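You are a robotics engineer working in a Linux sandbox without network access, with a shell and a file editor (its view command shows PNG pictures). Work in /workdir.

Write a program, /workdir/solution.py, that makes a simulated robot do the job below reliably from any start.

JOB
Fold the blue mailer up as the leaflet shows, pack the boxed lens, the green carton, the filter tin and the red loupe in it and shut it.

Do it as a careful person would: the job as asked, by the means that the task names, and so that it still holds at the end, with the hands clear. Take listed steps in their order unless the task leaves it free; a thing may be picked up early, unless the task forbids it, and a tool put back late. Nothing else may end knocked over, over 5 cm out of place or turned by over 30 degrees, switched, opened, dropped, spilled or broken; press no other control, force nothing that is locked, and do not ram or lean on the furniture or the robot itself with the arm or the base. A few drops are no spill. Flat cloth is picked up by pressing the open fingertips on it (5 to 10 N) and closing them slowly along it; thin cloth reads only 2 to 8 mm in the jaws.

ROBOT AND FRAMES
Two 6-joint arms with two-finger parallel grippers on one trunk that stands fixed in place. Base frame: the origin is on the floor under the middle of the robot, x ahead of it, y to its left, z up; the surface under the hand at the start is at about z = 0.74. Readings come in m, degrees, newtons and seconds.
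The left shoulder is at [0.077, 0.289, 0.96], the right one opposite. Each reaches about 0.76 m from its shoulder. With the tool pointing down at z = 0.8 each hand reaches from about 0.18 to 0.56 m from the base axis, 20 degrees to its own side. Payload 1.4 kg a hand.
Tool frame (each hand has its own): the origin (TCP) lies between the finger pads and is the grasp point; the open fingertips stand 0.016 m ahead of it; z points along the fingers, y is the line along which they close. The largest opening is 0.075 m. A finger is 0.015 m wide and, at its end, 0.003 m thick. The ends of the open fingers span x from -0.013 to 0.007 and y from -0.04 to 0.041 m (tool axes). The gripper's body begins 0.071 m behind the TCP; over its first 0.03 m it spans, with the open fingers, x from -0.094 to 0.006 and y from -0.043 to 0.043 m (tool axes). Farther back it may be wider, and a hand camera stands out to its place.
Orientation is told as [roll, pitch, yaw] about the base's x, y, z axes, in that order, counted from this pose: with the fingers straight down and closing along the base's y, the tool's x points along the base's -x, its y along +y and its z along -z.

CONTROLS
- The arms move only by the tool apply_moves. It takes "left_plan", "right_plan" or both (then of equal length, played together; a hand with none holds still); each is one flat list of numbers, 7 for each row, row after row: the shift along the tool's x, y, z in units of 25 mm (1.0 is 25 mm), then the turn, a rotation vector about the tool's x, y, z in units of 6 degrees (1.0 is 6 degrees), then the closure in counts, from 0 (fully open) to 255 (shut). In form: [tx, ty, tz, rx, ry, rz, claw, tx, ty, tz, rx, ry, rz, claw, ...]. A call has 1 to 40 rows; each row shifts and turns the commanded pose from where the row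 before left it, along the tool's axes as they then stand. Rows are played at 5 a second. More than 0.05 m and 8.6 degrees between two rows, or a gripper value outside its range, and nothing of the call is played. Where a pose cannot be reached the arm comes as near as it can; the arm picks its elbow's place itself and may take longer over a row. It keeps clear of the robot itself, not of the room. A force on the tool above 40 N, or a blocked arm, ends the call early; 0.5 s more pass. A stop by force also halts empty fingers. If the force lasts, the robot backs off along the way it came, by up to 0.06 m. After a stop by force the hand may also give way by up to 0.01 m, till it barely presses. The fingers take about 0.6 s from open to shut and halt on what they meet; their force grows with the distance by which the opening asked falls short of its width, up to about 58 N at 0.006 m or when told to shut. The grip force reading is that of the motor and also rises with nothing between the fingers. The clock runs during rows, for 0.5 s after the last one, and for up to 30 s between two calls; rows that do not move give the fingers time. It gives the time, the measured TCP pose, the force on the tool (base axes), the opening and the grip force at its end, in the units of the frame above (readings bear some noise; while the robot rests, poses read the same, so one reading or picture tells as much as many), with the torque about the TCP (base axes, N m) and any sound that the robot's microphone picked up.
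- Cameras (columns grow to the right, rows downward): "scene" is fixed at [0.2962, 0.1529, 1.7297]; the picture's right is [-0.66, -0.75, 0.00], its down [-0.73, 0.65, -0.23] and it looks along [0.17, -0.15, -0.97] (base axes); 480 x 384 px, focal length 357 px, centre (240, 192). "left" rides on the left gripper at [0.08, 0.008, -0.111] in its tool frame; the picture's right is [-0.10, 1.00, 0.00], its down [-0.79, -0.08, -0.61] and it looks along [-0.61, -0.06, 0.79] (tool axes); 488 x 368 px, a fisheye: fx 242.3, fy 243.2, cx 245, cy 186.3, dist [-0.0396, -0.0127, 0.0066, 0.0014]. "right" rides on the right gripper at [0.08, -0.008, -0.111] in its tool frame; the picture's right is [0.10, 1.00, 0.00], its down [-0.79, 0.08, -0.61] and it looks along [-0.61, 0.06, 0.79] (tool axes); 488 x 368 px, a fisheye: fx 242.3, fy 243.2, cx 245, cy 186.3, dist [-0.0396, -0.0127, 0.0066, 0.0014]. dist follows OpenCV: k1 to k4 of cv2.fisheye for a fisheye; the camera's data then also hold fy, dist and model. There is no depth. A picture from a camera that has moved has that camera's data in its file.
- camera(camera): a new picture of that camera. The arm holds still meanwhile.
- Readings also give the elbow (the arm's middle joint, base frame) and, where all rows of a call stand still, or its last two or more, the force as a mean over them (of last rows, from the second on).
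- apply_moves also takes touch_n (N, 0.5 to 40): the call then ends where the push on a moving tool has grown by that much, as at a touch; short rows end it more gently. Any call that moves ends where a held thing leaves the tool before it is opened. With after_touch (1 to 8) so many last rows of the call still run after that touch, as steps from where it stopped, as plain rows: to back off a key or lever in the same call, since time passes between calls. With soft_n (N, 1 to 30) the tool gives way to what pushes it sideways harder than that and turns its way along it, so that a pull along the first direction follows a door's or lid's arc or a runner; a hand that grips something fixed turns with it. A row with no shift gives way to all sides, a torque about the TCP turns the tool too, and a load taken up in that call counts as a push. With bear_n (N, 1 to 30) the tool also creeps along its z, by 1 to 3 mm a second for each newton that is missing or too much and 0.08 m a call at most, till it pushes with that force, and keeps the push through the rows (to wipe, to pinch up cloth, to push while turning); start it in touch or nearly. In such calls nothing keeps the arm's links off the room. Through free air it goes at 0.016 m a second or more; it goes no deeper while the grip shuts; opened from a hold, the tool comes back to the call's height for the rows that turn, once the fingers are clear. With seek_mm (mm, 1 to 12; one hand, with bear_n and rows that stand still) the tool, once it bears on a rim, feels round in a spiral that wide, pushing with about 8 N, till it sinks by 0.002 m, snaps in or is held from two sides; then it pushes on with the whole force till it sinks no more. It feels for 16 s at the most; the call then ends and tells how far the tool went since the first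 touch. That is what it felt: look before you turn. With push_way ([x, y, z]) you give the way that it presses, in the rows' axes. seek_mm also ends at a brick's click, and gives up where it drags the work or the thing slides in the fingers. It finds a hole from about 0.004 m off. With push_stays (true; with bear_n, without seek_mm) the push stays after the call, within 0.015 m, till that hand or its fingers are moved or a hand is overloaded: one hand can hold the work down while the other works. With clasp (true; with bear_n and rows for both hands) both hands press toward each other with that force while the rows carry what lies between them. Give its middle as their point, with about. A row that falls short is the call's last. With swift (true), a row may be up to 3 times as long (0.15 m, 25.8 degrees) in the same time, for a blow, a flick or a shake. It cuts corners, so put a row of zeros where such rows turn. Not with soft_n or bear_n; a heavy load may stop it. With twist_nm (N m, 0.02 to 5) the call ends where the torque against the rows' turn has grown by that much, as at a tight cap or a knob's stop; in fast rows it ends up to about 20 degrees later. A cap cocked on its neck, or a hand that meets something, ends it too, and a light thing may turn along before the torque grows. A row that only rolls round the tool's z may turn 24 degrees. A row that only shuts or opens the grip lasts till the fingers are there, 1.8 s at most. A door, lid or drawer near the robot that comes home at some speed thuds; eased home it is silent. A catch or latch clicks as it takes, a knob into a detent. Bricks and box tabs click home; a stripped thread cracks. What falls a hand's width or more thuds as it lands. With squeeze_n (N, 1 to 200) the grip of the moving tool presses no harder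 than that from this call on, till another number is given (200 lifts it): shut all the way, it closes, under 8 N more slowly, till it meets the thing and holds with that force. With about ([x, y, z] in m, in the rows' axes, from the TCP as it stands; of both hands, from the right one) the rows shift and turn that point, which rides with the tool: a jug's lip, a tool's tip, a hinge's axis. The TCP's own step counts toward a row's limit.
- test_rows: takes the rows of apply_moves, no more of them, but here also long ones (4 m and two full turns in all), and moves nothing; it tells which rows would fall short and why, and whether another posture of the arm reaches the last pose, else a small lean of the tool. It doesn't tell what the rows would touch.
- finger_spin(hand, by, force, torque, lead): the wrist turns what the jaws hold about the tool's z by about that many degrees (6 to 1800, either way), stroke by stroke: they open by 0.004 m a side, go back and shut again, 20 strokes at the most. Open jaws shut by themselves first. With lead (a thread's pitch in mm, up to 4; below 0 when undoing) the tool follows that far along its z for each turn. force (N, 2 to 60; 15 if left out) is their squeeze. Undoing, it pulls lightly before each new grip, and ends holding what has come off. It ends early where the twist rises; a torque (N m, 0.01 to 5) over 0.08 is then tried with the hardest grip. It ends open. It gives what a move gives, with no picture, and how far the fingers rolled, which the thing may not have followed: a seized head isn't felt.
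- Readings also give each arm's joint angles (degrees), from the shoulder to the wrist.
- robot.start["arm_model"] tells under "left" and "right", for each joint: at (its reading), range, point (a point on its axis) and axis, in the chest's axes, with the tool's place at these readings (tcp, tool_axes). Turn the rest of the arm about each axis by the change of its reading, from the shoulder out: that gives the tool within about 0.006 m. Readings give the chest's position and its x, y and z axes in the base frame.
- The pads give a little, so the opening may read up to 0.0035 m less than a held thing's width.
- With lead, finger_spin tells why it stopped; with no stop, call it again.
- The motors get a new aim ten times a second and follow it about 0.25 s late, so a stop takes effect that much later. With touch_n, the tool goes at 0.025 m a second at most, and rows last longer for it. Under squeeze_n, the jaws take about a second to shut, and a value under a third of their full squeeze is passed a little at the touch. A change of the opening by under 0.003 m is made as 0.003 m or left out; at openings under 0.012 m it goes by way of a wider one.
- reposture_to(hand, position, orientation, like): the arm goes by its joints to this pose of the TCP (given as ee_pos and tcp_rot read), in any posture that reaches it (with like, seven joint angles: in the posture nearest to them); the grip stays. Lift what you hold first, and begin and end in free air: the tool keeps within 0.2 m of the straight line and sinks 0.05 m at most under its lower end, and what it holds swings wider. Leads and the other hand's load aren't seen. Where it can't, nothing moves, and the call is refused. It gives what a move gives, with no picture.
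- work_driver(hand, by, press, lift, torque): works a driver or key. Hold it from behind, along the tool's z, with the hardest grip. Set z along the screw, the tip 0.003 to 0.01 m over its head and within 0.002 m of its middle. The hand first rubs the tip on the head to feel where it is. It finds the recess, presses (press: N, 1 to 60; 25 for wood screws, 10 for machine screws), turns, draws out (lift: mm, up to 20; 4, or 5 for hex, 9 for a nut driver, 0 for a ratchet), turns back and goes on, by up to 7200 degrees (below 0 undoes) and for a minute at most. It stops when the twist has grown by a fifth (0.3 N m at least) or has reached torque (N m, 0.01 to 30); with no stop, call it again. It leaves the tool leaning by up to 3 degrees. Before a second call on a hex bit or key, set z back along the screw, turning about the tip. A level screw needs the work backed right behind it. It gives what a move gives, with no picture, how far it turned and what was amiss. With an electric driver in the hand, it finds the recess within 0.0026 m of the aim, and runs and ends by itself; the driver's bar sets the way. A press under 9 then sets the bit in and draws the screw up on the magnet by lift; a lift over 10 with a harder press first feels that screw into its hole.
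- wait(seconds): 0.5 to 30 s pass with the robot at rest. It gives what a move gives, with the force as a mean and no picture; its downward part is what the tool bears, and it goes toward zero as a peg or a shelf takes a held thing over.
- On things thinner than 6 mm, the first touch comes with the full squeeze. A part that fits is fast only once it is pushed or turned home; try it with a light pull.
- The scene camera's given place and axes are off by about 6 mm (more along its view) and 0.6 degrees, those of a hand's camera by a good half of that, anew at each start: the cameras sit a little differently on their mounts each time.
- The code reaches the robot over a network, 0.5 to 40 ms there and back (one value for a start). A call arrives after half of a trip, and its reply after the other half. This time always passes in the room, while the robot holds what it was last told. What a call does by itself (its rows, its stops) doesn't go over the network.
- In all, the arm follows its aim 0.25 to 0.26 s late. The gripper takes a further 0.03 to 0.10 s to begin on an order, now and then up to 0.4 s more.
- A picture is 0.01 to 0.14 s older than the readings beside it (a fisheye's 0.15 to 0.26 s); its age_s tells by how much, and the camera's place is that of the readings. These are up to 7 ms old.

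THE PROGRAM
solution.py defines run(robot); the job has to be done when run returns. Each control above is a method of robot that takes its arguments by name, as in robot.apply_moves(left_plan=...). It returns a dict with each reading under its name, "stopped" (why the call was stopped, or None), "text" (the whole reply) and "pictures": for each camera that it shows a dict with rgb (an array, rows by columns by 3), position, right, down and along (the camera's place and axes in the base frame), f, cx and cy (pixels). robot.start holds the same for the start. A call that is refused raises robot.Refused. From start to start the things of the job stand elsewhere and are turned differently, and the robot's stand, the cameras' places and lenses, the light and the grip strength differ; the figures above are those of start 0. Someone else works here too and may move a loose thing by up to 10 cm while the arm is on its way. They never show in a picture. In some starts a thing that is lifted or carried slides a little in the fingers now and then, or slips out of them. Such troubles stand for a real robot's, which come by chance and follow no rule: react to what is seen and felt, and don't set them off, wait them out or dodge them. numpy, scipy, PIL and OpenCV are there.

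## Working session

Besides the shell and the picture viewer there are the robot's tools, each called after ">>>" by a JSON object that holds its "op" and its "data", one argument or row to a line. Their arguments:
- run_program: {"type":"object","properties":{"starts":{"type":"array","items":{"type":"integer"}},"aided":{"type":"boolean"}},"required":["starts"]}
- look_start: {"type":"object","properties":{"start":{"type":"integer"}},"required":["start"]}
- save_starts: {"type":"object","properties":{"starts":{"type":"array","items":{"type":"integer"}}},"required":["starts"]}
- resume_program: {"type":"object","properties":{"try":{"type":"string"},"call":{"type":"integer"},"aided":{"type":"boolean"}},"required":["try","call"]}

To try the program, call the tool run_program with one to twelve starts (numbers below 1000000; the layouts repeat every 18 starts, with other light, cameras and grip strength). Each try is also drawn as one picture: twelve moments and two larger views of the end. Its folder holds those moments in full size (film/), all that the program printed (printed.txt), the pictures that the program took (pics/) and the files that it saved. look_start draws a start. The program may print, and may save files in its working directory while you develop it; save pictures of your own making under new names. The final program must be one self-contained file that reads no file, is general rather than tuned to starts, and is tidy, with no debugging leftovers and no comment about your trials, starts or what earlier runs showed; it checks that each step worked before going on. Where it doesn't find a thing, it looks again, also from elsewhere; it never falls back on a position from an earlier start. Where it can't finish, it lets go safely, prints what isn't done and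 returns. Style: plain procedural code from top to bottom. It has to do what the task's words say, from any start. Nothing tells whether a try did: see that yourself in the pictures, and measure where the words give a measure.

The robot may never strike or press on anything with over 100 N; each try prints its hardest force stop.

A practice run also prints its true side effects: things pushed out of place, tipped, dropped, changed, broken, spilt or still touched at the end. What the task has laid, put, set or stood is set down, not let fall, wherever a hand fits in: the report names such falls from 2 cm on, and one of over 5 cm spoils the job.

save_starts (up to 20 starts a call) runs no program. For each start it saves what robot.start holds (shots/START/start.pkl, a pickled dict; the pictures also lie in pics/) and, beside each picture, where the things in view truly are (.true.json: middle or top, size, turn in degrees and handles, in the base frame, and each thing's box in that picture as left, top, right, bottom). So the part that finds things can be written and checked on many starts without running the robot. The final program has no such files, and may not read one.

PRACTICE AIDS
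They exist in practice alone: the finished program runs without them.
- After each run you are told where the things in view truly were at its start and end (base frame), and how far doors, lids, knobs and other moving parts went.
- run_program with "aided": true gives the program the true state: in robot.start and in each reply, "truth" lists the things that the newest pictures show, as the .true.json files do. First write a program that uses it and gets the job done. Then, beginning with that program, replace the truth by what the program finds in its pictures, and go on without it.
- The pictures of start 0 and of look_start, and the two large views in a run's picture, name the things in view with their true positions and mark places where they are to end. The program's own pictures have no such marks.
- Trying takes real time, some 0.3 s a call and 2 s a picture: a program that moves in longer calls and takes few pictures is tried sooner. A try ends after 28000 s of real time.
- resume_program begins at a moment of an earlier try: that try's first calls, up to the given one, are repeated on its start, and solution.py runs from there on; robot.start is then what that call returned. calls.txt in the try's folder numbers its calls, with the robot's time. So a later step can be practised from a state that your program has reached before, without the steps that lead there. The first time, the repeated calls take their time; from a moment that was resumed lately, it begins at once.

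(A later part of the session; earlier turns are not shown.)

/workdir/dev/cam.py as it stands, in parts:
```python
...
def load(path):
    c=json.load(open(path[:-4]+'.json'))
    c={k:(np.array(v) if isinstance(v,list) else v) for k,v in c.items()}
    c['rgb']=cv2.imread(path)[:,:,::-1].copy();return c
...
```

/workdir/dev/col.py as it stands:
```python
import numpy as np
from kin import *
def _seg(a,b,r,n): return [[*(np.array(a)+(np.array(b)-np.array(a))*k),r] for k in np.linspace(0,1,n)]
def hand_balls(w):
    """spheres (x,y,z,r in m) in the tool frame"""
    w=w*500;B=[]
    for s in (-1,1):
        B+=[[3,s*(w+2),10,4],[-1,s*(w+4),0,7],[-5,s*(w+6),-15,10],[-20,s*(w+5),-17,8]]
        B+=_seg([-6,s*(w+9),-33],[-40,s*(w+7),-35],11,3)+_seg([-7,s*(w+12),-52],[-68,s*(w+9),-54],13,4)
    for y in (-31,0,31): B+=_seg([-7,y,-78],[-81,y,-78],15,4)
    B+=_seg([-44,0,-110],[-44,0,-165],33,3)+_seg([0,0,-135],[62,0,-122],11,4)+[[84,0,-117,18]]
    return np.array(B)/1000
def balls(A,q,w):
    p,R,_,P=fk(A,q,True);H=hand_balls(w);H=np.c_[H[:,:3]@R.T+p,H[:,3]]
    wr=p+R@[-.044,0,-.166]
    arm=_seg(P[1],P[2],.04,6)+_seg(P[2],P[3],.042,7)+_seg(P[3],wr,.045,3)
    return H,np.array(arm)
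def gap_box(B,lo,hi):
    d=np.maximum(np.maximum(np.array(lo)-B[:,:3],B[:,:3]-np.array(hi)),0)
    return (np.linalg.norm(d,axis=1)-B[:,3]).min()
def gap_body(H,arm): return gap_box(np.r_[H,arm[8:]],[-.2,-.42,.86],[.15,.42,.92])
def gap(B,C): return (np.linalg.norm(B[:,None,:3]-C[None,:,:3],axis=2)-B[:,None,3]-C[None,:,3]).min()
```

```bash
cd /workdir/dev; cat lib.py ops.py
```

```text
import numpy as np,pickle,sys
from kin import *
np.set_printoptions(suppress=True,linewidth=200,precision=3)
class S: pass
LOG=[]
def log(*a):
    with open('log.txt','a') as f: print(*a,file=f)
def save():
    pickle.dump(LOG,open('log.pkl','wb'))
def pose(h): return np.array(S.last[h+'_ee_pos']),rpy(*S.last[h+'_tcp_rot'])
def joints(h): return np.array(S.last[h+'_joint angles'])[J6]
def init(robot):
    S.r=robot;S.last=robot.start;S.arm={h:make_arm(robot.start,h) for h in ('left','right')}
    S.cmd={h:pose(h) for h in S.arm};S.claw={h:0 for h in S.arm};S.truth={};S.n=0
    truth(robot.start)
def truth(r):
    for t in r.get('truth',[]): S.truth[t['name'].replace('blue mailer ','')]=t
def angles():
    return ' '.join(f"{''.join(w[0] for w in n.split())}={t['now']:.0f}" for n,t in sorted(S.truth.items()) if 'now' in t and abs(t['now'])>0.6)
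def mstate():
    m=S.truth['blue mailer'];return f"M {m['centre']} yaw {m['yaw']} tilt {m['tilt']} "+angles()
def rows(h,way):
    p,R=S.cmd[h];out=[]
    for p1,R1,c in way:
        out+=list(R.T@(p1-p)/0.025)+list(np.degrees(rotvec(R.T@R1))/6)+[c];p,R=p1,R1
    return [float(v) for v in out]
def line(p,R,p1,R1,c0,c1,n):
    rv=rotvec(R.T@R1)
    return [(p+(p1-p)*k/n,R@Rot.from_rotvec(rv*k/n).as_matrix(),c1) for k in range(1,n+1)]
def play(ways,**kw):
    n=max(len(w) for w in ways.values())
    ways={h:w+[w[-1]]*(n-len(w)) for h,w in ways.items()}
    for i in range(0,n,40):
        S.last=S.r.apply_moves(**{h+'_plan':rows(h,w[i:i+40]) for h,w in ways.items()},**kw);S.n+=1
        truth(S.last)
        for h,w in ways.items():
            S.cmd[h]=w[i:i+40][-1][:2];S.claw[h]=w[i:i+40][-1][2]
            q,Q=pose(h)
            log(S.n,h,'p',np.round(q*1000,1),'err',np.round((q-S.cmd[h][0])*1000,1),np.round(np.degrees(rotvec(Q@S.cmd[h][1].T)),1),'F',S.last[h+'_force'],'w',S.last[h+'_gripper_width'],S.last['stopped'] or '',[l for l in S.last['text'].split('\n') if 'sound' in l or 'hear' in l or 'short' in l] or '')
        LOG.append(dict(kind='move',cmd=dict(S.cmd),r={k:v for k,v in S.last.items() if k!='pictures'}))
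        if 'out of reach' in S.last['text']: raise RuntimeError([l for l in S.last['text'].split('\n') if 'reach' in l])
        if S.last['stopped']: break
    return S.last
def way_to(h,p1,R1=None,claw=None,step=0.03,turn=7,start=None):
    p,R=start or S.cmd[h];p1=np.array(p1,float);R1=R if R1 is None else R1;claw=S.claw[h] if claw is None else claw
    n=int(max(1,np.ceil(np.linalg.norm(p1-p)/step),np.ceil(np.degrees(np.linalg.norm(rotvec(R.T@R1)))/turn)))
    return line(p,R,p1,R1,S.claw[h],claw,n)
def go(h,p1,R1=None,claw=None,step=0.03,turn=7,**kw):
    return play({h:way_to(h,p1,R1,claw,step,turn)},**kw)
def joint_way(h,p1,R1,claw=None):
    A=S.arm[h];q0,_=ik(A,*S.cmd[h],joints(h));q1,e=ik(A,np.array(p1,float),R1)
    assert e<1e-3,('unreachable',h,p1,q1,e)
    claw=S.claw[h] if claw is None else claw
    n=1
    while True:
        w=[fk(A,q0+(q1-q0)*k/n) for k in range(n+1)]
        if all(np.linalg.norm(a[0]-b[0])<0.04 and np.degrees(np.linalg.norm(rotvec(a[1].T@b[1])))<8 for a,b in zip(w,w[1:])): break
        n+=1
    return [(p,R,claw) for p,R in w[1:]]
def jgo(h,p1,R1,claw=None): return play({h:joint_way(h,p1,R1,claw)})
def look(c,tag=''):
    r=S.r.camera(camera=c);S.n+=1;truth(r)
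    LOG.append(dict(kind='pic',cam=c,tag=tag,pic=r['pictures'][c],cmd=dict(S.cmd),truth=r.get('truth'),r={k:v for k,v in S.last.items() if k!='pictures'}))
    if 'blue mailer' in S.truth: log(S.n,'look',c,tag,mstate())
    return r['pictures'][c]
# ---- calibrated layer
from cal import *
BAND=np.array([0.25,0.75,0.55,0.45,0.45,0.35])
KJ=np.array([75,75,75,11,11,10.])
def use_cal(B):
    S.F={h:np.zeros(3) for h in B}
    S.cal=B;S.q={h:ik(S.arm[h],*pose(h),joints(h))[0] for h in B};S.dir={h:np.zeros(6) for h in B};S.aim={h:where(h) for h in B}
def qread(h): return ik(S.arm[h],*pose(h),joints(h))[0]
def where(h): return true_fk(S.cal[h],qread(h))
def to_cmd(h,way,ff=1.0):
    out=[]
    for p,R,c,*F in way:
        q,e=true_ik(S.cal[h],p,R,S.q[h]);S.F[h]=F=F[0] if F else np.zeros(3)
        dq=np.degrees(fk(S.arm[h],q,True)[2].T@np.r_[F,np.cross(R[:,2]*0.0135,F)]/KJ)
        if e>2e-3: log('UNREACH',h,p,q,e)
        S.dir[h]=np.clip(S.dir[h]+(q-S.q[h])/0.15,-1,1);S.q[h]=q
        A=S.arm[h];out.append((*fk(A,np.clip(q+dq+ff*BAND*S.dir[h],A['rng'][:,0]+.5,A['rng'][:,1]-.5)),c));S.aim[h]=(p,R)
    return out
def tplay(ways,ff=1.0,**kw):
    r=play({h:to_cmd(h,w,ff) for h,w in ways.items()},**kw)
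    for h in ways:
        p,R=where(h);log('    true',h[0],np.round(p*1000,1),'err',np.round((p-S.aim[h][0])*1000,1),np.round(np.degrees(rotvec(R@S.aim[h][1].T)),1))
    return r
def tline(h,p1,R1=None,claw=None,step=0.03,turn=6,start=None): return way_to(h,p1,R1,claw,step,turn,start or S.aim[h])
def tgo(h,p1,R1=None,claw=None,step=0.03,turn=6,ff=1.0,**kw): return tplay({h:tline(h,p1,R1,claw,step,turn)},ff,**kw)
def tjway(h,p1,R1,claw=None):
    B=S.cal[h];q0=S.q[h];q1,e=true_ik(B,np.array(p1,float),R1);assert e<1e-3,('unreachable',h,p1,q1,e)
    claw=S.claw[h] if claw is None else claw;n=1
    while True:
        w=[true_fk(B,q0+(q1-q0)*k/n) for k in range(n+1)]
        if all(np.linalg.norm(a[0]-b[0])<0.033 and np.degrees(np.linalg.norm(rotvec(a[1].T@b[1])))<6.5 for a,b in zip(w,w[1:])): break
        n+=1
    return [(p,R,claw) for p,R in w[1:]]
def tjgo(h,p1,R1,claw=None): return tplay({h:tjway(h,p1,R1,claw)})
TIPZ=0.0135
def mframe():
    m=S.truth['blue mailer'];return rot([0,0,1],m['yaw']),np.r_[m['centre'][:2],0.74]
def M(x,y,z=0.):
    R,t=S.M;return t+R@np.array([x,y,z])/1000
def Md(x,y,z=0.): return S.M[0]@np.array([x,y,z],float)
def width(claw): return 0.075*(1-claw/255)
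def tipgo(h,p,R=None,claw=None,side=0,joint=False,**kw):
    R=S.aim[h][1] if R is None else R;c=S.claw[h] if claw is None else claw
    t=p-R@[0,side*(width(c)/2+0.0015),TIPZ]
    return tjgo(h,t,R,claw) if joint else tgo(h,t,R,claw,**kw)
def tip(h,side=0):
    p,R=where(h);return p+R@[0,side*(S.last[h+'_gripper_width']/2+0.0015),TIPZ]
def inM(p): return np.round(S.M[0].T@(p-S.M[1])*1000,1)
def lean(d,tilt,fin):
    """tool pointing down and, by tilt, along d; fin = way its -x side faces"""
    z=np.array(d)*np.sin(np.radians(tilt))+np.array([0,0,-np.cos(np.radians(tilt))]);return frame(z,-np.array(fin,float))
def tipway(h,pts,side=0,step=0.004,turn=5,start=None):
    """pts: (tip, R, claw)"""
    way=[];cur=start or S.aim[h]
    for p,R,c in pts:
        t=p-R@[0,side*(width(c)/2+0.0015),TIPZ];way+=way_to(h,t,R,c,step,turn,cur);cur=(t,R)
    return way
def wait(s):
    S.last=S.r.wait(seconds=s);S.n+=1;truth(S.last)
def pol(r,a): return r*np.cos(np.radians(a)),r*np.sin(np.radians(a))
# ---- second layer: tip at tool (TIPX, side*w/2, TIPZ)
TIPX=0.004
def hand(fin,pitch=0,d=(0,0,0),roll=0):
    fin=np.array(fin,float);fin/=np.linalg.norm(fin)
    R=frame([0,0,-1],-fin)@rot([0,1,0],-pitch)
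    s=np.sign(R[:,1]@np.array(d,float))
    return rot(fin,-s*roll*np.sign(np.cross(fin,[0,0,-1])@R[:,1])*-1)@R if roll else R
def sideof(R,d): return 1 if R[:,1]@np.array(d,float)>0 else -1
def toff(c,side): return np.array([TIPX,side*width(c)/2,TIPZ])
def fway(h,pts,side=0,step=0.004,turn=5):
    way=[];cur=S.aim[h]
    for p,R,c in pts:
        t=p-R@toff(c,side);way+=way_to(h,t,R,c,step,turn,cur);cur=(t,R)
    return way
def fgo(h,p,R=None,c=None,side=0,step=0.02,joint=False,F=(0,0,0),**kw):
    R=S.aim[h][1] if R is None else R;c=S.claw[h] if c is None else c
    if joint: return tjgo(h,p-R@toff(c,side),R,c)
    F=np.array(F,float);F0=S.F[h];w=fway(h,[(p,R,c)],side,step);n=int(np.ceil(np.linalg.norm(F-F0)/2))
    if len(w)<n: w=line(*S.aim[h],*w[-1][:2],0,c,n)
    return tplay({h:[(*a,F0+(F-F0)*(k+1)/len(w)) for k,a in enumerate(w)]},**kw)
def ftip(h,side=0):
    p,R=where(h);return p+R@[TIPX,side*S.last[h+'_gripper_width']/2,TIPZ]
def rep(h,side,t='',pic=None):
    if pic: look(pic)
    log('TIP',t,inM(ftip(h,side)),'F',np.round(S.M[0].T@S.last[h+'_force'],1),mstate(),*[l for l in S.last['text'].split('\n') if 'sound' in l.lower() or 'click' in l])
from col import *
def calib_poses(h,m,n,seed=1):
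    s=1 if h=='left' else -1;rng=np.random.default_rng(seed);out=[]
    while len(out)<n:
        p=np.array([rng.uniform(.3,.5),s*rng.uniform(-.08,.2),rng.uniform(.79,.9)])
        R=rot([0,0,1],rng.uniform(-110,30)*s)@rpy(rng.uniform(-35,35),rng.uniform(-35,10),0)
        q,e=ik(S.arm[h],p,R)
        if e>1e-4 or margin(S.arm[h],q)<6: continue
        H,arm=balls(S.arm[h],q,0.075)
        if gap_body(H,arm)<0.04 or (H[:,2]-H[:,3]).min()<0.785: continue
        c=p+R@[.08,0,-.111];d=R@[-.61,0,.79];v=m-c
        if v@d/np.linalg.norm(v)<0.6: continue
        out.append((q,p,R))
    o=[out.pop(0)]
    while out: o.append(out.pop(int(np.argmin([np.abs(a[0]-o[-1][0]).max() for a in out]))))
    return o
def calib_all():
    from vis0 import true_pose,fit_cam,axes
    B={}
    for h,s in (('right',-1),('left',1)): jgo(h,[0.27,s*0.42,0.97],rpy(0,0,0))
    look('scene');Rm,tm=true_pose(S.truth)
    for h,s in (('right',-1),('left',1)):
        E=[]
        for q,p,R in calib_poses(h,tm+Rm@[0,.05,0],24):
            if S.cmd[h][0][2]<0.83: go(h,S.cmd[h][0]+[0,0,0.03])
            jgo(h,p,R);play({h:[(p,R,0)]*2});c=look(h)
            Rc,tc,n,r,H=fit_cam(c,Rm,tm);log('fit',n,r)
            if n>60: E.append(dict(p=pose(h)[0],R=pose(h)[1],q=joints(h),Rn=axes(c),tn=c['position'],Rc=Rc,tc=tc))
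        go(h,S.cmd[h][0]+[0,0,0.05]);jgo(h,[0.27,s*0.42,0.97],rpy(0,0,0))
        B[h],x,r=calibrate(S.arm[h],E);log('TIP cal',h,len(E),r,x[:6])
    return B
# ---- gap logging and dry run
_to_cmd=to_cmd
def to_cmd(h,way,ff=1.0):
    o='left' if h=='right' else 'right';O=np.r_[balls(S.arm[o],S.q[o],width(S.claw[o]))];g=[9,9,9];out=[]
    for w in way:
        out+=_to_cmd(h,[w],ff);H,arm=balls(S.arm[h],S.q[h],width(w[2]));p,R=S.aim[h];T=hand_balls(width(w[2]))
        g=np.minimum(g,[gap(np.r_[H,arm],O),gap_body(H,arm),margin(S.arm[h],S.q[h])/1000])
    if S.dry and (g<[0.025,0.02,0.004]).any(): print('  gap',h,S.tag,inM(S.aim[h][0]),'other %.0f body %.0f joint %.0f'%tuple(g*1000))
    log('    gap',np.round(g*1000))
    return out
S.dry=False;S.tag=''
class Fake:
    def __init__(s,n,truth=None):
        s.start=pickle.load(open(f'/workdir/shots/{n}/start.pkl','rb'));import json
        s.start['truth']=json.load(open(f'/workdir/shots/{n}/pics/000_scene.true.json'))['things'];s.r=dict(s.start,text='',stopped=None);S.dry=True
        s.p={h:(np.array(s.start[h+'_ee_pos']),rpy(*s.start[h+'_tcp_rot'])) for h in ('left','right')};s.r.pop('truth')
    def apply_moves(s,**k):
        for h in s.p:
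            if h+'_plan' in k:
                p,R=s.p[h]
                for r in np.reshape(k[h+'_plan'],(-1,7)):
                    assert np.linalg.norm(r[:3])<2 and np.linalg.norm(r[3:6])<8.6/6,r
                    p=p+R@r[:3]*.025;R=R@Rot.from_rotvec(np.radians(r[3:6]*6)).as_matrix()
                s.p[h]=p,R;s.r[h+'_ee_pos']=p;s.r[h+'_tcp_rot']=to_rpy(R);s.r[h+'_gripper_width']=width(r[6])
                q=ik(S.arm[h],p,R,S.q[h])[0];s.r[h+'_joint angles']=np.insert(q,2,0)
        return s.r
    def camera(s,camera): return dict(pictures={camera:None})
    def wait(s,seconds): return s.r
_log=log
def log(*a):
    if S.dry and a[0]=='UNREACH': print(S.tag,*a)
    elif not S.dry: _log(*a)
def setM(x,y,yaw):
    S.M=(rot([0,0,1],yaw),np.array([x,y,.74])) if S.dry else mframe()
def home(h):
    s=1 if h=='left' else -1;fgo(h,np.array([0.3,s*0.33,0.92]),hand([1,0,0]),joint=True)
def up(h,d=0.06):
    p,R=S.aim[h];p=p+R@toff(0,0)
    if S.F[h].any(): fgo(h,p+[0,0,.003])
    fgo(h,p+[0,0,d])
from lib import *
def hold(h,x,y,fin,pitch,N=15,c=0):
    S.tag='hold';R=hand(fin,pitch);fgo(h,M(x,y,40),R,c,joint=True);fgo(h,M(x,y,1),step=0.008);fgo(h,M(x,y,1),F=(0,0,-N));rep(h,0,'hold')
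def crack(h,x,y0,s,L,fin,Fc=11):
    """hinge at y0, flap runs along s*y"""
    S.tag='crack';d=Md(0,-s);R=hand(fin,0,d,12);c=100;sd=sideof(R,-d)
    at=lambda r,z:M(x,y0+s*r,z)
    fgo(h,at(L+9,40),R,c,sd,joint=True);fgo(h,at(L+9,-3),side=sd,step=0.008)
    fgo(h,at(L-4,-3),side=sd,step=0.004,F=d*2);fgo(h,at(L-2,-3),side=sd,F=d*Fc);rep(h,sd,'edge');log('TIP',to_rpy(where(h)[1]))
    for a,f,p in [(6,1,.15),(12,1,.3),(18,1,.3),(25,.9,.3),(33,.7,.25),(42,.5,.22),(50,.35,.2)]:
        u,z=pol(1,a);fgo(h,at(u*(L-2),z*L),side=sd,step=0.003,F=Fc*(f*(d*u-[0,0,z])+p*(d*z+[0,0,u])));rep(h,sd,a)
    fgo(h,at(L*u+3,L*z),side=sd);fgo(h,at(L+15,50),side=sd,step=0.008);rep(h,sd,'free')
def swing(h,x,y0,s,pts,fin,pitch=0):
    S.tag='swing';d=Md(0,-s)
    for k,(r,a,t) in enumerate(pts):
        u,z=pol(r,a);fgo(h,M(x,y0+s*u,z+1.5),hand(fin,pitch,d,t),255,step=0.006);rep(h,0,(r,a))
```

```bash
cd /workdir/dev; cat kin.py cam.py model.py col.py
```

```text
import numpy as np
from scipy.spatial.transform import Rotation as Rot
R0=np.diag([-1.,1,-1])
def rpy(r,p,y): return Rot.from_euler('xyz',[r,p,y],degrees=True).as_matrix()@R0
def to_rpy(R): return Rot.from_matrix(R@R0).as_euler('xyz',degrees=True)
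def rot(axis,deg):
    x,y,z=axis; a=np.radians(deg); c,s=np.cos(a),np.sin(a); C=1-c
    return np.array([[c+x*x*C,x*y*C-z*s,x*z*C+y*s],[y*x*C+z*s,c+y*y*C,y*z*C-x*s],[z*x*C-y*s,z*y*C+x*s,c+z*z*C]])
def rotvec(R): return Rot.from_matrix(R).as_rotvec()
J6=[0,1,3,4,5,6]
def make_arm(start,h):
    m=start['arm_model'][h]; c=np.array(start['chest position'])
    ax=np.array(m['axis'])[J6]; ax/=np.linalg.norm(ax,axis=1)[:,None]
    return dict(at=np.array(m['at'])[J6],rng=np.array(m['range'])[J6],pt=np.array(m['point'])[J6]+c,ax=ax,tcp=np.array(m['tcp'])+c,R=Rot.from_matrix(np.array(m['tool_axes']).T).as_matrix())
def fk(A,q,full=False):
    R=np.eye(3);t=np.zeros(3);P=[];X=[]
    for i in range(6):
        P.append(R@A['pt'][i]+t);X.append(R@A['ax'][i])
        r=rot(A['ax'][i],q[i]-A['at'][i])
        t=t+R@(A['pt'][i]-r@A['pt'][i]);R=R@r
    p=R@A['tcp']+t;R=R@A['R']
    if not full: return p,R
    P=np.array(P);X=np.array(X)
    return p,R,np.vstack([np.cross(X,p-P).T,X.T]),P
def ik(A,p,R,q0=None,it=40):
    if q0 is None:
        az=np.degrees(np.arctan2(*(p-0.19*R[:,2]-A['pt'][0])[1::-1]))
        a0=np.degrees(np.arctan2(*(A['pt'][3]-A['pt'][0])[1::-1]))
        q0=np.array([A['at'][0]+(az-a0)*A['ax'][0][2],45,90,40,90,0.])
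        _,Q=fk(A,q0); w=Q.T@R[:,0]; q0[5]=np.clip(np.degrees(np.arctan2(w[1],w[0]))*np.sign(A['ax'][5]@A['R'][:,2]),-117,117)
    q=np.array(q0,float)
    for k in range(it):
        pp,RR,J,_=fk(A,q,True)
        e=np.r_[p-pp,rotvec(R@RR.T)*0.2];J[3:]*=0.2
        if np.linalg.norm(e)<2e-5: break
        dq=np.degrees(np.linalg.solve(J.T@J+1e-5*np.eye(6),J.T@e))
        q=np.clip(q+dq*min(1,25/np.abs(dq).max()),A['rng'][:,0],A['rng'][:,1])
    return q,np.linalg.norm(e)
def margin(A,q): return np.minimum(q-A['rng'][:,0],A['rng'][:,1]-q).min()
def frame(z,x):
    z=np.array(z,float);z/=np.linalg.norm(z);x=np.array(x,float);x-=z*(x@z);x/=np.linalg.norm(x)
    return np.c_[x,np.cross(z,x),z]
import numpy as np,cv2,json
def load(path):
    c=json.load(open(path[:-4]+'.json'))
    c={k:(np.array(v) if isinstance(v,list) else v) for k,v in c.items()}
    c['rgb']=cv2.imread(path)[:,:,::-1].copy();return c
def axes(c):
    u,_,v=np.linalg.svd(np.c_[c['right'],c['down'],c['along']]);return u@v
def lens(c,v):
    if c.get('model')=='fisheye':
        r=np.hypot(v[...,0],v[...,1])+1e-12;t=np.arctan2(r,v[...,2]);k=c['dist'];t2=t*t
        d=t*(1+t2*(k[0]+t2*(k[1]+t2*(k[2]+t2*k[3]))))/r
        return np.stack([c['cx']+c['f']*d*v[...,0],c['cy']+c['fy']*d*v[...,1]],-1)
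    return np.stack([c['cx']+c['f']*v[...,0]/v[...,2],c['cy']+c['f']*v[...,1]/v[...,2]],-1)
def proj(c,P): return lens(c,(np.asarray(P)-c['position'])@axes(c))
def unlens(c,uv):
    uv=np.asarray(uv,float)
    x=(uv[...,0]-c['cx'])/c['f'];y=(uv[...,1]-c['cy'])/c.get('fy',c['f'])
    if c.get('model')=='fisheye':
        d=np.hypot(x,y)+1e-12;t=d.copy();k=c['dist']
        for _ in range(8):
            t2=t*t;t=d/(1+t2*(k[0]+t2*(k[1]+t2*(k[2]+t2*k[3]))))
        return np.stack([np.sin(t)*x/d,np.sin(t)*y/d,np.cos(t)],-1)
    v=np.stack([x,y,np.ones_like(x)],-1);return v/np.linalg.norm(v,axis=-1,keepdims=True)
def ray(c,uv): return unlens(c,uv)@axes(c).T
def warp(c,P):
    uv=proj(c,P).astype(np.float32);return cv2.remap(c['rgb'],uv[...,0],uv[...,1],cv2.INTER_CUBIC)
import numpy as np
from kin import rot
# name: (parent, pivot, axis, outline) in mm; x to the right, y to the lid, flat
def _arc(cx,cy,r,a0,a1,n): return [(cx+r*np.cos(a),cy+r*np.sin(a)) for a in np.radians(np.linspace(a0,a1,n))]
PAN={'base':(None,(0,0),(1,0),[(-93,-59),(93,-59),(93,59),(-93,59)]),
 'front':('base',(0,-59),(-1,0),[(-90,-117)]+_arc(0,-117,10.5,180,0,7)+[(90,-117),(90,-59),(-90,-59)]),
 'back':('base',(0,59),(1,0),[(-90,59),(90,59),(90,117),(-90,117)]),
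 'lid':('back',(0,117),(1,0),[(-83,117),(83,117),(83,232),(-83,232)]),
 'tuck':('lid',(0,232),(1,0),[(-78,232),(78,232)]+_arc(58,263,20,0,90,5)+_arc(-58,263,20,90,180,5))}
for s,n in ((1,'R'),(-1,'L')):
    m=lambda pts:[(s*x,y) for x,y in pts][::s]
    PAN['fear'+n]=('front',(s*90,0),(0,-s),m([(90,-116),(121,-113),(145,-99),(145,-62),(90,-61)]))
    PAN['bear'+n]=('back',(s*90,0),(0,-s),m([(90,61),(145,62),(145,99),(121,113),(90,116)]))
    PAN['outer'+n]=('base',(s*93,0),(0,-s),m([(93,-59.5),(151.5,-59.5),(151.5,59.5),(93,59.5)]))
    PAN['top'+n]=('outer'+n,(s*151.5,0),(0,-s),m([(151.5,-57),(158,-57),(158,57),(151.5,57)]))
    PAN['inner'+n]=('top'+n,(s*158,0),(0,-s),m([(158,-56),(215,-54),(215,54),(158,56)]))
    PAN['wing'+n]=('lid',(s*82,0),(0,-s),m([(82,120),(95,123),(110,134),(122,150),(131,167),(131,209),(82,225)]))
TRUE={'front':'front wall','back':'back wall','lid':'lid','tuck':'tuck flap'}
for n,w in (('R','right'),('L','left')):
    TRUE.update({'fear'+n:w+' front ear','bear'+n:w+' back ear','outer'+n:w+' outer wall','top'+n:w+' wall top','inner'+n:w+' inner wall','wing'+n:w+' lid wing'})
def frames(ang):
    F={}
    for n,(par,pv,ax,_) in PAN.items():
        if par is None: F[n]=(np.eye(3),np.zeros(3));continue
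        R,t=F[par];r=rot([*ax,0],ang.get(n,0));p=np.array([*pv,0])/1000
        F[n]=(R@r,t+R@(p-r@p))
    return F
def flat_edges(step=4.):
    import cv2
    P=[];N=[]
    polys=[np.array(v[3],np.float32) for v in PAN.values()]
    for poly in polys:
        for a,b in zip(poly,np.roll(poly,-1,0)):
            L=np.linalg.norm(b-a);k=max(1,int(L/step));t=(b-a)/L;n=np.array([t[1],-t[0]])
            for i in range(k):
                p=a+(b-a)*(i+.5)/k
                if all(cv2.pointPolygonTest(q,tuple(map(float,p+n*d)),False)<0 for q in polys for d in (1.5,4,7)): P.append(p);N.append(n)
    return np.c_[np.array(P)/1000,np.zeros(len(P))],np.c_[np.array(N),np.zeros(len(P))]
import numpy as np
from kin import *
def _seg(a,b,r,n): return [[*(np.array(a)+(np.array(b)-np.array(a))*k),r] for k in np.linspace(0,1,n)]
def hand_balls(w):
    """spheres (x,y,z,r in m) in the tool frame"""
    w=w*500;B=[]
    for s in (-1,1):
        B+=[[3,s*(w+2),10,4],[-1,s*(w+4),0,7],[-5,s*(w+6),-15,10],[-20,s*(w+5),-17,8]]
        B+=_seg([-6,s*(w+9),-33],[-40,s*(w+7),-35],11,3)+_seg([-7,s*(w+12),-52],[-68,s*(w+9),-54],13,4)
    for y in (-31,0,31): B+=_seg([-7,y,-78],[-81,y,-78],15,4)
    B+=_seg([-44,0,-110],[-44,0,-165],33,3)+_seg([0,0,-135],[62,0,-122],11,4)+[[84,0,-117,18]]
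    return np.array(B)/1000
def balls(A,q,w):
    p,R,_,P=fk(A,q,True);H=hand_balls(w);H=np.c_[H[:,:3]@R.T+p,H[:,3]]
    wr=p+R@[-.044,0,-.166]
    arm=_seg(P[1],P[2],.04,6)+_seg(P[2],P[3],.042,7)+_seg(P[3],wr,.045,3)
    return H,np.array(arm)
def gap_box(B,lo,hi):
    d=np.maximum(np.maximum(np.array(lo)-B[:,:3],B[:,:3]-np.array(hi)),0)
    return (np.linalg.norm(d,axis=1)-B[:,3]).min()
def gap_body(H,arm): return gap_box(np.r_[H,arm[8:]],[-.2,-.42,.86],[.15,.42,.92])
def gap(B,C): return (np.linalg.norm(B[:,None,:3]-C[None,:,:3],axis=2)-B[:,None,3]-C[None,:,3]).min()
```

```bash
cd /workdir/dev; cat cal.py vis0.py mont.py; ls ../view | tail -30; ls ../runs/023_start4 ../runs/023_start4/pics; cat ../shots/4/pics/000_scene.true.json | head -c 3000
```

```text
import numpy as np
from kin import *
from scipy.optimize import least_squares
NP=60
PRI=np.r_[[2.]*6,[0.5]*3,[0.25]*15,[3.]*3,[1.]*15,[0.1,0.15,0.15,0.5,0.5,0.5],[0.4]*3,[3.]*3,[0.3]*3,[1.0]*3]
def grav(A,q):
    p,R,J,P=fk(A,q,True)
    pts=[(P[1]+P[2])/2,(P[2]+P[3])/2,P[4],p-0.11*R[:,2]-0.04*R[:,0]];g=np.zeros(6)
    for c,m,f in zip(pts,[1.0,0.9,0.4,0.75],[1,2,3,5]):
        d=c-P[:f+1];g[:f+1]+=-9.81*m*(d[:,1]*J[3,:f+1]-d[:,0]*J[4,:f+1])
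    return g
def bend(A,x):
    B=dict(A);ax=A['ax']+np.cross(np.radians(x[6:24].reshape(6,3)),A['ax'])
    r=np.cumsum(np.radians(x[6:24].reshape(6,3)),0);B['ax']=np.array([Rot.from_rotvec(r[i]).apply(A['ax'][i]) for i in range(6)])
    pt=A['pt'].copy();d=x[24:42].reshape(6,3)*1e-3;pt[0]+=d[0]
    for i in range(1,6): pt[i]=pt[i-1]+Rot.from_rotvec(r[i-1]).apply(A['pt'][i]-A['pt'][i-1])+d[i]
    B['pt']=pt;B['tcp']=pt[5]+Rot.from_rotvec(r[5]).apply(A['tcp']-A['pt'][5])+A['R']@x[57:60]*1e-3
    B['R']=Rot.from_rotvec(r[5]).as_matrix()@A['R']@Rot.from_rotvec(np.radians(x[54:57])).as_matrix()
    B['off']=x[:6];B['sag']=x[42:48]+[0,0.06,0.06,0.7,0.7,0.7];B['nom']=A
    B['mR']=Rot.from_rotvec(np.radians(x[48:51])).as_matrix();B['mt']=x[51:54]*1e-3
    return B
def true_fk(B,q,g=None): return fk(B,q+B['off']+B['sag']*(grav(B['nom'],q) if g is None else g))
def true_ik(B,p,R,q0=None):
    C=dict(B);C['rng']=B['rng']+B['off'][:,None]
    qt,e=ik(C,p,R,None if q0 is None else q0+B['off'])
    q=qt-B['off'];q=qt-B['off']-B['sag']*grav(B['nom'],q)
    return q,e
def calibrate(A,E):
    Q=[ik(A,d['p'],d['R'],d['q'])[0] for d in E];G=[grav(A,q) for q in Q]
    def res(x):
        B=bend(A,x);out=[]
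        for d,q,g in zip(E,Q,G):
            p,R=true_fk(B,q,g)
            Rc=R@B['mR']@d['R'].T@d['Rn'];tc=p+R@(d['R'].T@(d['tn']-d['p'])+B['mt'])
            a=rotvec(d['Rc']@Rc.T);b=d['tc']-tc+np.cross(a,d['p']-d['tn'])
            out.append(np.r_[np.degrees(a)/0.17,b/0.0007])
        return np.r_[np.ravel(out),x/PRI]
    r=least_squares(res,np.zeros(NP),method='lm',max_nfev=400)
    return bend(A,r.x),r.x,r.fun[:6*len(E)].reshape(-1,6).std(0)*[.17,.17,.17,.7,.7,.7]
import numpy as np,cv2
from cam import *
from model import *
from kin import *
from scipy.ndimage import map_coordinates
EP,EN=flat_edges()
def blueness(c):
    im=cv2.GaussianBlur(c['rgb'].astype(np.float32),(0,0),0.7)
    return (im[...,2]-im[...,0])/(im.sum(-1)+30),im.mean(-1)
def fit_cam(c,Rm,tm,show=None):
    """camera pose given the flat blank at Rm,tm"""
    b,g=blueness(c);R=axes(c);t=c['position'].copy()
    P=EP@Rm.T+tm;N=EN@Rm.T
    im=cv2.GaussianBlur(c['rgb'].astype(np.float32),(0,0),0.7)
    for rng in (30,30,20,12,8,5,3,3):
        uv=lens(c,(P-t)@R);T=np.cross(N,Rm[:,2]);tt=lens(c,(P+T*1e-3-t)@R)-uv
        n=np.c_[tt[:,1],-tt[:,0]];n/=np.linalg.norm(n,axis=1)[:,None]
        n*=np.sign(((lens(c,(P+N*1e-3-t)@R)-uv)*n).sum(1))[:,None]
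        s=np.arange(-rng-3,rng+3.01,0.5);Q=uv[:,None]+s[None,:,None]*n[:,None]
        B=map_coordinates(b,[Q[...,1],Q[...,0]],order=1,cval=np.nan);G=map_coordinates(g,[Q[...,1],Q[...,0]],order=1)
        D=np.nan_to_num(B[:,:-12]-B[:,12:])*(G[:,12:]>0.95*G[:,:-12])*(G[:,12:]>55)
        D=D*np.exp(-0.5*(s[6:-6]/(rng*1.2))**2)
        k=D.argmax(1);ok=D.max(1)>0.06
        off=np.zeros(len(P))
        for i in np.nonzero(ok)[0]:
            col=np.stack([map_coordinates(im[...,ch],[Q[i,k[i]:k[i]+13,1],Q[i,k[i]:k[i]+13,0]],order=1) for ch in range(3)],1)
            d=col[-1]-col[0];a=np.clip((col-col[0])@d/(d@d+1e-6),0,1)
            off[i]=s[k[i]]+0.5*((1-a).sum()-0.5)
        tgt=uv+off[:,None]*n
        for it in range(4):
            def res(d):
                R2=Rot.from_rotvec(d[:3]).as_matrix()@R
                return ((lens(c,(P[ok]-t-d[3:])@R2)-tgt[ok])*n[ok]).sum(1)
            r=res(np.zeros(6));J=np.stack([(res(np.eye(6)[j]*1e-5)-r)/1e-5 for j in range(6)],1)
            w=1/(1+(r/max(0.5,rng/4))**2)
            H=J.T@(J*w[:,None])+np.diag([1/.05**2]*3+[1/.01**2]*3)*(rng/6)**2
            d=-np.linalg.solve(H,J.T@(w*r));R=Rot.from_rotvec(d[:3]).as_matrix()@R;t=t+d[3:]
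    if show is not None:
        o=cv2.resize(c['rgb'][:,:,::-1],None,fx=2,fy=2)
        for p,k in zip(lens(c,(P-t)@R),ok): cv2.circle(o,tuple(np.round((p+.25)*2).astype(int)),1,(0,255,0) if k else (0,0,255),-1)
        show.append(o)
    return R,t,int((np.abs(r)<1).sum()),float(np.median(np.abs(r))),H
def true_pose(truth):
    A=[];B=[]
    for n,w in TRUE.items():
        t=truth.get(w)
        piv={'front':(0,-59),'back':(0,59),'lid':(0,117.3),'tuck':(0,232),'fear':(90,-88.3),'bear':(90,88.3),'outer':(93,0),'top':(151.5,0),'inner':(158,0),'wing':(82,173)}[n.rstrip('LR')]
        if t: A.append([piv[0]*(-1 if n[-1]=='L' else 1)/1000,piv[1]/1000]);B.append(t['pivot'][:2])
    A.append([0,0]);B.append(truth['blue mailer']['centre'][:2])
    A=np.array(A);B=np.array(B);a=A-A.mean(0);b=B-B.mean(0)
    yaw=np.degrees(np.arctan2((a[:,0]*b[:,1]-a[:,1]*b[:,0]).sum(),(a*b).sum()));R=rot([0,0,1],yaw)
    return R,np.r_[B.mean(0)-R[:2,:2]@A.mean(0),0.7415]
import sys,cv2,numpy as np
def mont(files,out,cols=3,scale=1.0,labels=None):
    ims=[]
    for i,f in enumerate(files):
        im=cv2.imread(f) if isinstance(f,str) else f
        im=cv2.resize(im,None,fx=scale,fy=scale,interpolation=cv2.INTER_CUBIC if scale>1 else cv2.INTER_AREA)
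        if labels: cv2.putText(im,str(labels[i]),(4,16),0,0.55,(0,255,255),2)
        ims.append(im)
    h=max(i.shape[0] for i in ims);w=max(i.shape[1] for i in ims)
    rows=(len(ims)+cols-1)//cols
    M=np.zeros((rows*h,cols*w,3),np.uint8)
    for k,im in enumerate(ims):
        M[k//cols*h:k//cols*h+im.shape[0],k%cols*w:k%cols*w+im.shape[1]]=im
    cv2.imwrite(out,M)
if __name__=='__main__':
    import os
    mont(sys.argv[4:],sys.argv[1],int(sys.argv[2]),float(sys.argv[3]),[os.path.basename(f)[:-4] if 'shots' not in f else f.split('/')[1] for f in sys.argv[4:]])
a.png
b.png
c.png
ref.png
../runs/023_start4:
calls.txt
film
film.png
log.pkl
log.txt
pics
printed.txt
solution.py

../runs/023_start4/pics:
000_left.json
000_left.png
000_right.json
000_right.png
000_scene.json
000_scene.png
003_right.json
003_right.png
024_right.json
024_right.png
044_right.json
044_right.png
047_right.json
047_right.png
{"time_s": 0.0, "things": [{"name": "blue mailer", "centre": [0.368, 0.029, 0.741], "size": [0.186, 0.118, 0.003], "yaw": -2.0, "tilt": 0, "foot_top_z": [0.74, 0.743], "box": [147, 171, 228, 262]}, {"name": "boxed lens", "centre": [0.557, 0.261, 0.753], "size": [0.052, 0.036, 0.027], "yaw": -4.0, "tilt": 0, "foot_top_z": [0.74, 0.767], "box": [128, 103, 146, 123]}, {"name": "blue mailer inside", "top": [0.368, 0.033, 0.743], "size": [0.142, 0.091], "yaw": -2.0}, {"name": "green carton", "centre": [0.381, 0.359, 0.751], "size": [0.056, 0.034, 0.022], "yaw": -169.0, "tilt": 0, "foot_top_z": [0.74, 0.762], "box": [54, 146, 76, 172]}, {"name": "filter tin", "centre": [0.271, -0.317, 0.75], "size": [0.045, 0.045, 0.02], "yaw": -48.0, "tilt": 0, "foot_top_z": [0.74, 0.76]}, {"name": "red loupe", "centre": [0.526, -0.381, 0.754], "size": [0.038, 0.038, 0.028], "yaw": -46.0, "tilt":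 0, "foot_top_z": [0.74, 0.768], "box": [366, 211, 385, 228]}, {"name": "blue mailer lid", "centre": [0.374, 0.204, 0.741], "moves": "turns", "axis": [1.0, -0.04, 0.0], "pivot": [0.372, 0.146, 0.741], "now": -0.0, "shut_open": [90.0, 0.0], "box": [86, 151, 160, 226]}, {"name": "blue mailer back wall", "centre": [0.371, 0.117, 0.741], "moves": "turns", "axis": [1.0, -0.04, 0.0], "pivot": [0.37, 0.088, 0.741], "now": -0.0, "shut_open": [90.0, 0.0], "box": [126, 163, 183, 239]}, {"name": "blue mailer left lid wing", "centre": [0.271, 0.209, 0.741], "handles": [[0.252, 0.222, 0.741]], "moves": "turns", "axis": [0.04, 1.0, 0.0], "pivot": [0.292, 0.205, 0.741], "now": 0.0, "shut_open": [90.0, 0.0], "box": [84, 208, 127, 236]}, {"name": "blue mailer front wall", "centre": [0.364, -0.058, 0.741], "moves": "turns", "axis": [-1.0, 0.04, 0.0], "pivot": [0.365, -0.03, 0.741], "now": 0.0, "shut_open": [90.0, 0.0], "box": [194, 192, 242, 272]}, {"name": "blue mailer left back ear", "centre": [0.255, 0.12, 0.741], "handles": [[0.234, 0.117, 0.741]], "moves": "turns", "axis": [0.04, 1.0, 0.0], "pivot": [0.281, 0.121, 0.741], "now": 0.0, "shut_open": [90.0, 0.0], "box": [122, 230, 147, 260]}, {"name": "blue mailer tuck flap", "centre": [0.377, 0.286, 0.741], "handles": [[0.378, 0.304, 0.741]], "moves": "turns", "axis": [1.0, -0.04, 0.0], "pivot": [0.376, 0.261, 0.741], "now": -0.0, "shut_open": [90.0, 0.0], "box": [71, 163, 107, 205]}, {"name": "blue mailer right lid wing", "centre": [0.478, 0.201, 0.741], "handles": [[0.498, 0.213, 0.741]], "moves": "turns", "axis": [-0.04, -1.0, 0.0], "pivot": [0.456, 0.199, 0.741], "now": 0.0, "shut_open": [90.0, 0.0], "box": [126, 142, 160, 165]}, {"name": "blue mailer right back ear", "centre": [0.487, 0.111, 0.741], "handles": [[0.508, 0.107, 0.741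]], "moves": "turns", "axis": [-0.04, -1.0, 0.0], "pivot": [0.461, 0.114, 0.741], "now": 0.0, "shut_open": [90.0, 0.0], "box": [163, 147, 191, 172]}, {"name": "blue mailer right front ear", "centre": [0.48, -0.062, 0.741], "handles": [[0.501, -0.059, 0.741]], "moves": "turns", "axis": [-0.04, -1.0, 0.0], "pivot
```

View /workdir/start0/pics/000_scene.png

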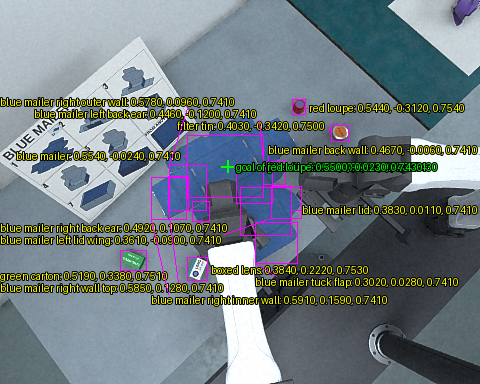

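View /workdir/runs/023_start4/film.png

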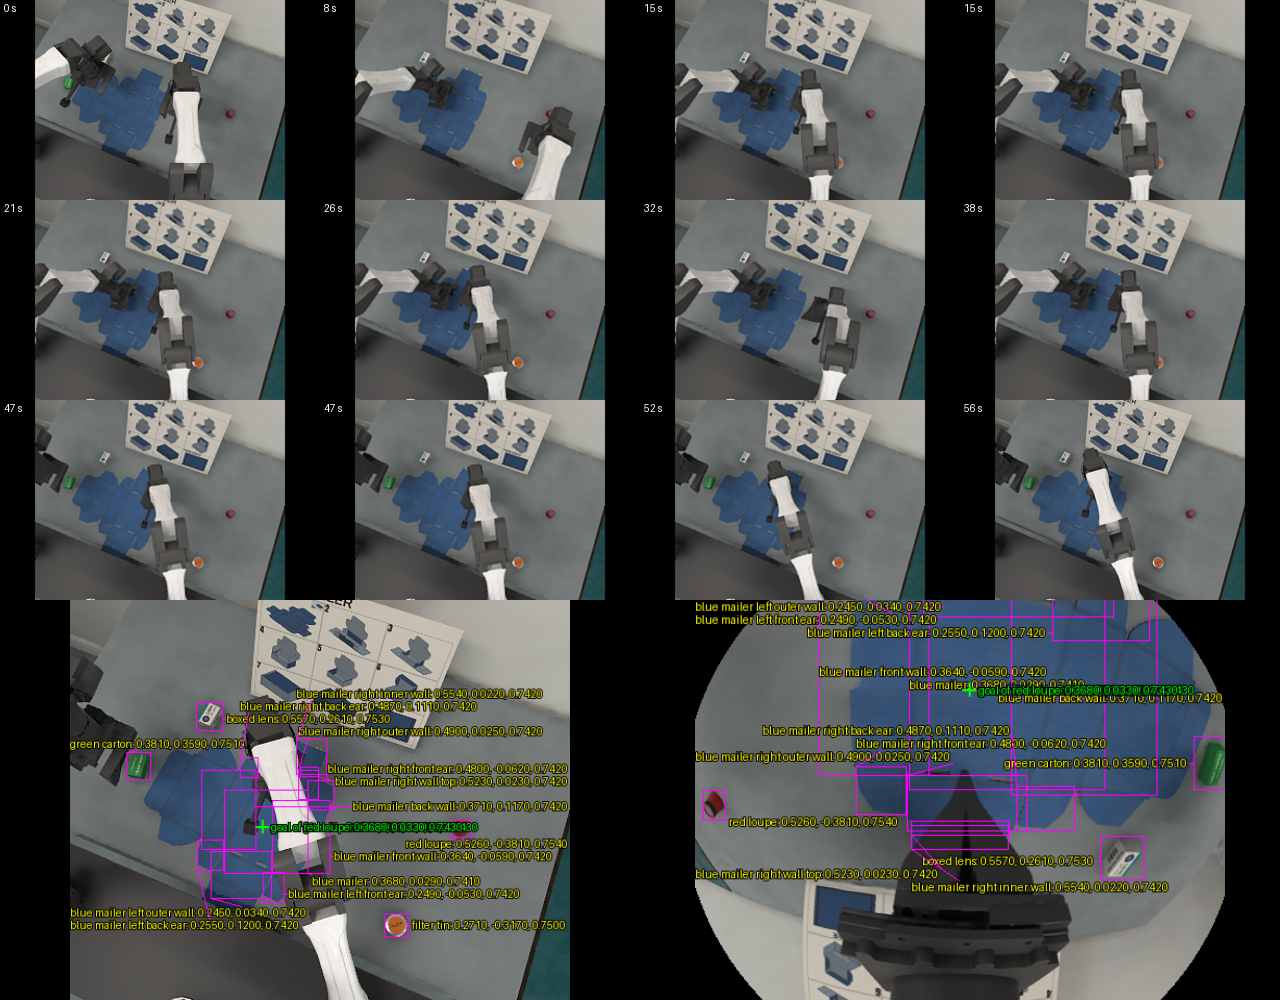

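```bash
cd /workdir; grep TIP runs/023_start4/log.txt; ls runs/023_start4/film; cat runs/023_start4/printed.txt | tail -20; python3 -c "
import json
for t in json.load(open('shots/4/pics/000_scene.true.json'))['things']: print({k:v for k,v in t.items() if k not in ('box','axis','moves')})"
```

```text
TIP hold [26.9 43.8  0.6] F [-1.1  3.2 25.9] M [0.368, 0.029, 0.741] yaw -2.0 tilt 0 
TIP edge [  28.8 -111.2    3.2] F [-1.  -9.5  3.4] M [0.368, 0.029, 0.741] yaw -2.0 tilt 0 
TIP [12.355  0.096 -0.273]
TIP 6 [  29.3 -111.1    5.7] F [ 0.3 -9.1 -1.8] M [0.368, 0.029, 0.741] yaw -2.0 tilt 0 fw=1
TIP 12 [  29.2 -110.5   10.7] F [  0.8 -10.1  -1.7] M [0.368, 0.029, 0.741] yaw -2.0 tilt 0 fw=6
TIP 18 [  29.1 -109.9   13.6] F [ -0.4 -10.   -1.8] M [0.368, 0.029, 0.742] yaw -2.0 tilt 0 fw=9
TIP 25 [  29.  -109.7   16.8] F [ 0.3 -9.4 -2.5] M [0.368, 0.029, 0.742] yaw -2.0 tilt 0 fw=12
TIP 33 [ 31.5 -72.1  31.7] F [ 0.5  0.9 -0.8] M [0.368, 0.029, 0.741] yaw -2.0 tilt 0 
TIP 42 [ 31.5 -72.1  40.9] F [-1.9 -0.4 -0.6] M [0.368, 0.029, 0.741] yaw -2.0 tilt 0 
TIP 50 [ 31.3 -74.8  44.7] F [-0.2 -1.2 -0.3] M [0.368, 0.029, 0.741] yaw -2.0 tilt 0 
TIP free [  28.1 -132.1   48.8] F [ 1.7  0.7 -0.7] M [0.368, 0.029, 0.741] yaw -2.0 tilt 0 
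TIP (45, 5) [  30.  -103.1    5.3] F [-0.8 -0.7  1.1] M [0.368, 0.029, 0.741] yaw -2.0 tilt 0 
TIP (43, 30) [ 30.1 -96.3  22.3] F [ 0.3 -0.8 -0.4] M [0.368, 0.029, 0.741] yaw -2.0 tilt 0 
TIP (43, 60) [ 28.6 -80.4  39.1] F [-1.1 -0.3 -0.3] M [0.368, 0.029, 0.741] yaw -2.0 tilt 0 
TIP (43, 90) [ 28.2 -61.3  44. ] F [-0.7 -1.2  0.2] M [0.368, 0.029, 0.741] yaw -2.0 tilt 0 
TIP (43, 110) [ 27.6 -46.3  42.2] F [-1.2 -0.5  0.6] M [0.368, 0.029, 0.741] yaw -2.0 tilt 0 
TIP (45, 125) [ 28.8 -33.9  38.3] F [-1.9 -1.1 -0.3] M [0.368, 0.029, 0.742] yaw -2.0 tilt 0 
TIP (45, 140) [ 30.1 -25.6  30.6] F [-1.9 -2.3 -0.6] M [0.368, 0.029, 0.742] yaw -2.0 tilt 0 
TIP (45, 155) [ 31.9 -17.7  22. ] F [-0.4 -0.9  0. ] M [0.368, 0.029, 0.742] yaw -2.0 tilt 0 
TIP (45, 170) [ 30.5 -15.6   9.6] F [-1.3 -0.9  0.5] M [0.368, 0.029, 0.742] yaw -2.0 tilt 0 
TIP (45, 185) [ 29.5 -15.    4.6] F [-0.4 -1.   4.6] M [0.368, 0.029, 0.741] yaw -2.0 tilt 0 
TIP (48, 200) [ 29.1 -14.9   3.5] F [-0.4 -1.8  7.8] M [0.368, 0.029, 0.741] yaw -2.0 tilt 0 
TIP  [ 29.1 -14.9   3.5] F [-0.4 -1.8  7.8] M [0.368, 0.029, 0.741] yaw -2.0 tilt 0 
TIP rest [ 29.7 -12.1  99.2] F [-1.4 -0.4 -0.1] M [0.368, 0.029, 0.741] yaw -2.0 tilt 0 
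00_0s.png
01_8s.png
02_15s.png
03_15s.png
04_21s.png
05_26s.png
06_32s.png
07_38s.png
08_47s.png
09_47s.png
10_52s.png
11_56s.png
{'name': 'blue mailer', 'centre': [0.368, 0.029, 0.741], 'size': [0.186, 0.118, 0.003], 'yaw': -2.0, 'tilt': 0, 'foot_top_z': [0.74, 0.743]}
{'name': 'boxed lens', 'centre': [0.557, 0.261, 0.753], 'size': [0.052, 0.036, 0.027], 'yaw': -4.0, 'tilt': 0, 'foot_top_z': [0.74, 0.767]}
{'name': 'blue mailer inside', 'top': [0.368, 0.033, 0.743], 'size': [0.142, 0.091], 'yaw': -2.0}
{'name': 'green carton', 'centre': [0.381, 0.359, 0.751], 'size': [0.056, 0.034, 0.022], 'yaw': -169.0, 'tilt': 0, 'foot_top_z': [0.74, 0.762]}
{'name': 'filter tin', 'centre': [0.271, -0.317, 0.75], 'size': [0.045, 0.045, 0.02], 'yaw': -48.0, 'tilt': 0, 'foot_top_z': [0.74, 0.76]}
{'name': 'red loupe', 'centre': [0.526, -0.381, 0.754], 'size': [0.038, 0.038, 0.028], 'yaw': -46.0, 'tilt': 0, 'foot_top_z': [0.74, 0.768]}
{'name': 'blue mailer lid', 'centre': [0.374, 0.204, 0.741], 'pivot': [0.372, 0.146, 0.741], 'now': -0.0, 'shut_open': [90.0, 0.0]}
{'name': 'blue mailer back wall', 'centre': [0.371, 0.117, 0.741], 'pivot': [0.37, 0.088, 0.741], 'now': -0.0, 'shut_open': [90.0, 0.0]}
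{'name': 'blue mailer left lid wing', 'centre': [0.271, 0.209, 0.741], 'handles': [[0.252, 0.222, 0.741]], 'pivot': [0.292, 0.205, 0.741], 'now': 0.0, 'shut_open': [90.0, 0.0]}
{'name': 'blue mailer front wall', 'centre': [0.364, -0.058, 0.741], 'pivot': [0.365, -0.03, 0.741], 'now': 0.0, 'shut_open': [90.0, 0.0]}
{'name': 'blue mailer left back ear', 'centre': [0.255, 0.12, 0.741], 'handles': [[0.234, 0.117, 0.741]], 'pivot': [0.281, 0.121, 0.741], 'now': 0.0, 'shut_open': [90.0, 0.0]}
{'name': 'blue mailer tuck flap', 'centre': [0.377, 0.286, 0.741], 'handles': [[0.378, 0.304, 0.741]], 'pivot': [0.376, 0.261, 0.741], 'now': -0.0, 'shut_open': [90.0, 0.0]}
{'name': 'blue mailer right lid wing', 'centre': [0.478, 0.201, 0.741], 'handles': [[0.498, 0.213, 0.741]], 'pivot': [0.456, 0.199, 0.741], 'now': 0.0, 'shut_open': [90.0, 0.0]}
{'name': 'blue mailer right back ear', 'centre': [0.487, 0.111, 0.741], 'handles': [[0.508, 0.107, 0.741]], 'pivot': [0.461, 0.114, 0.741], 'now': 0.0, 'shut_open': [90.0, 0.0]}
{'name': 'blue mailer right front ear', 'centre': [0.48, -0.062, 0.741], 'handles': [[0.501, -0.059, 0.741]], 'pivot': [0.454, -0.063, 0.741], 'now': -0.0, 'shut_open': [90.0, 0.0]}
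{'name': 'blue mailer left front ear', 'centre': [0.248, -0.053, 0.741], 'handles': [[0.228, -0.048, 0.741]], 'pivot': [0.274, -0.056, 0.741], 'now': -0.0, 'shut_open': [90.0, 0.0]}
```

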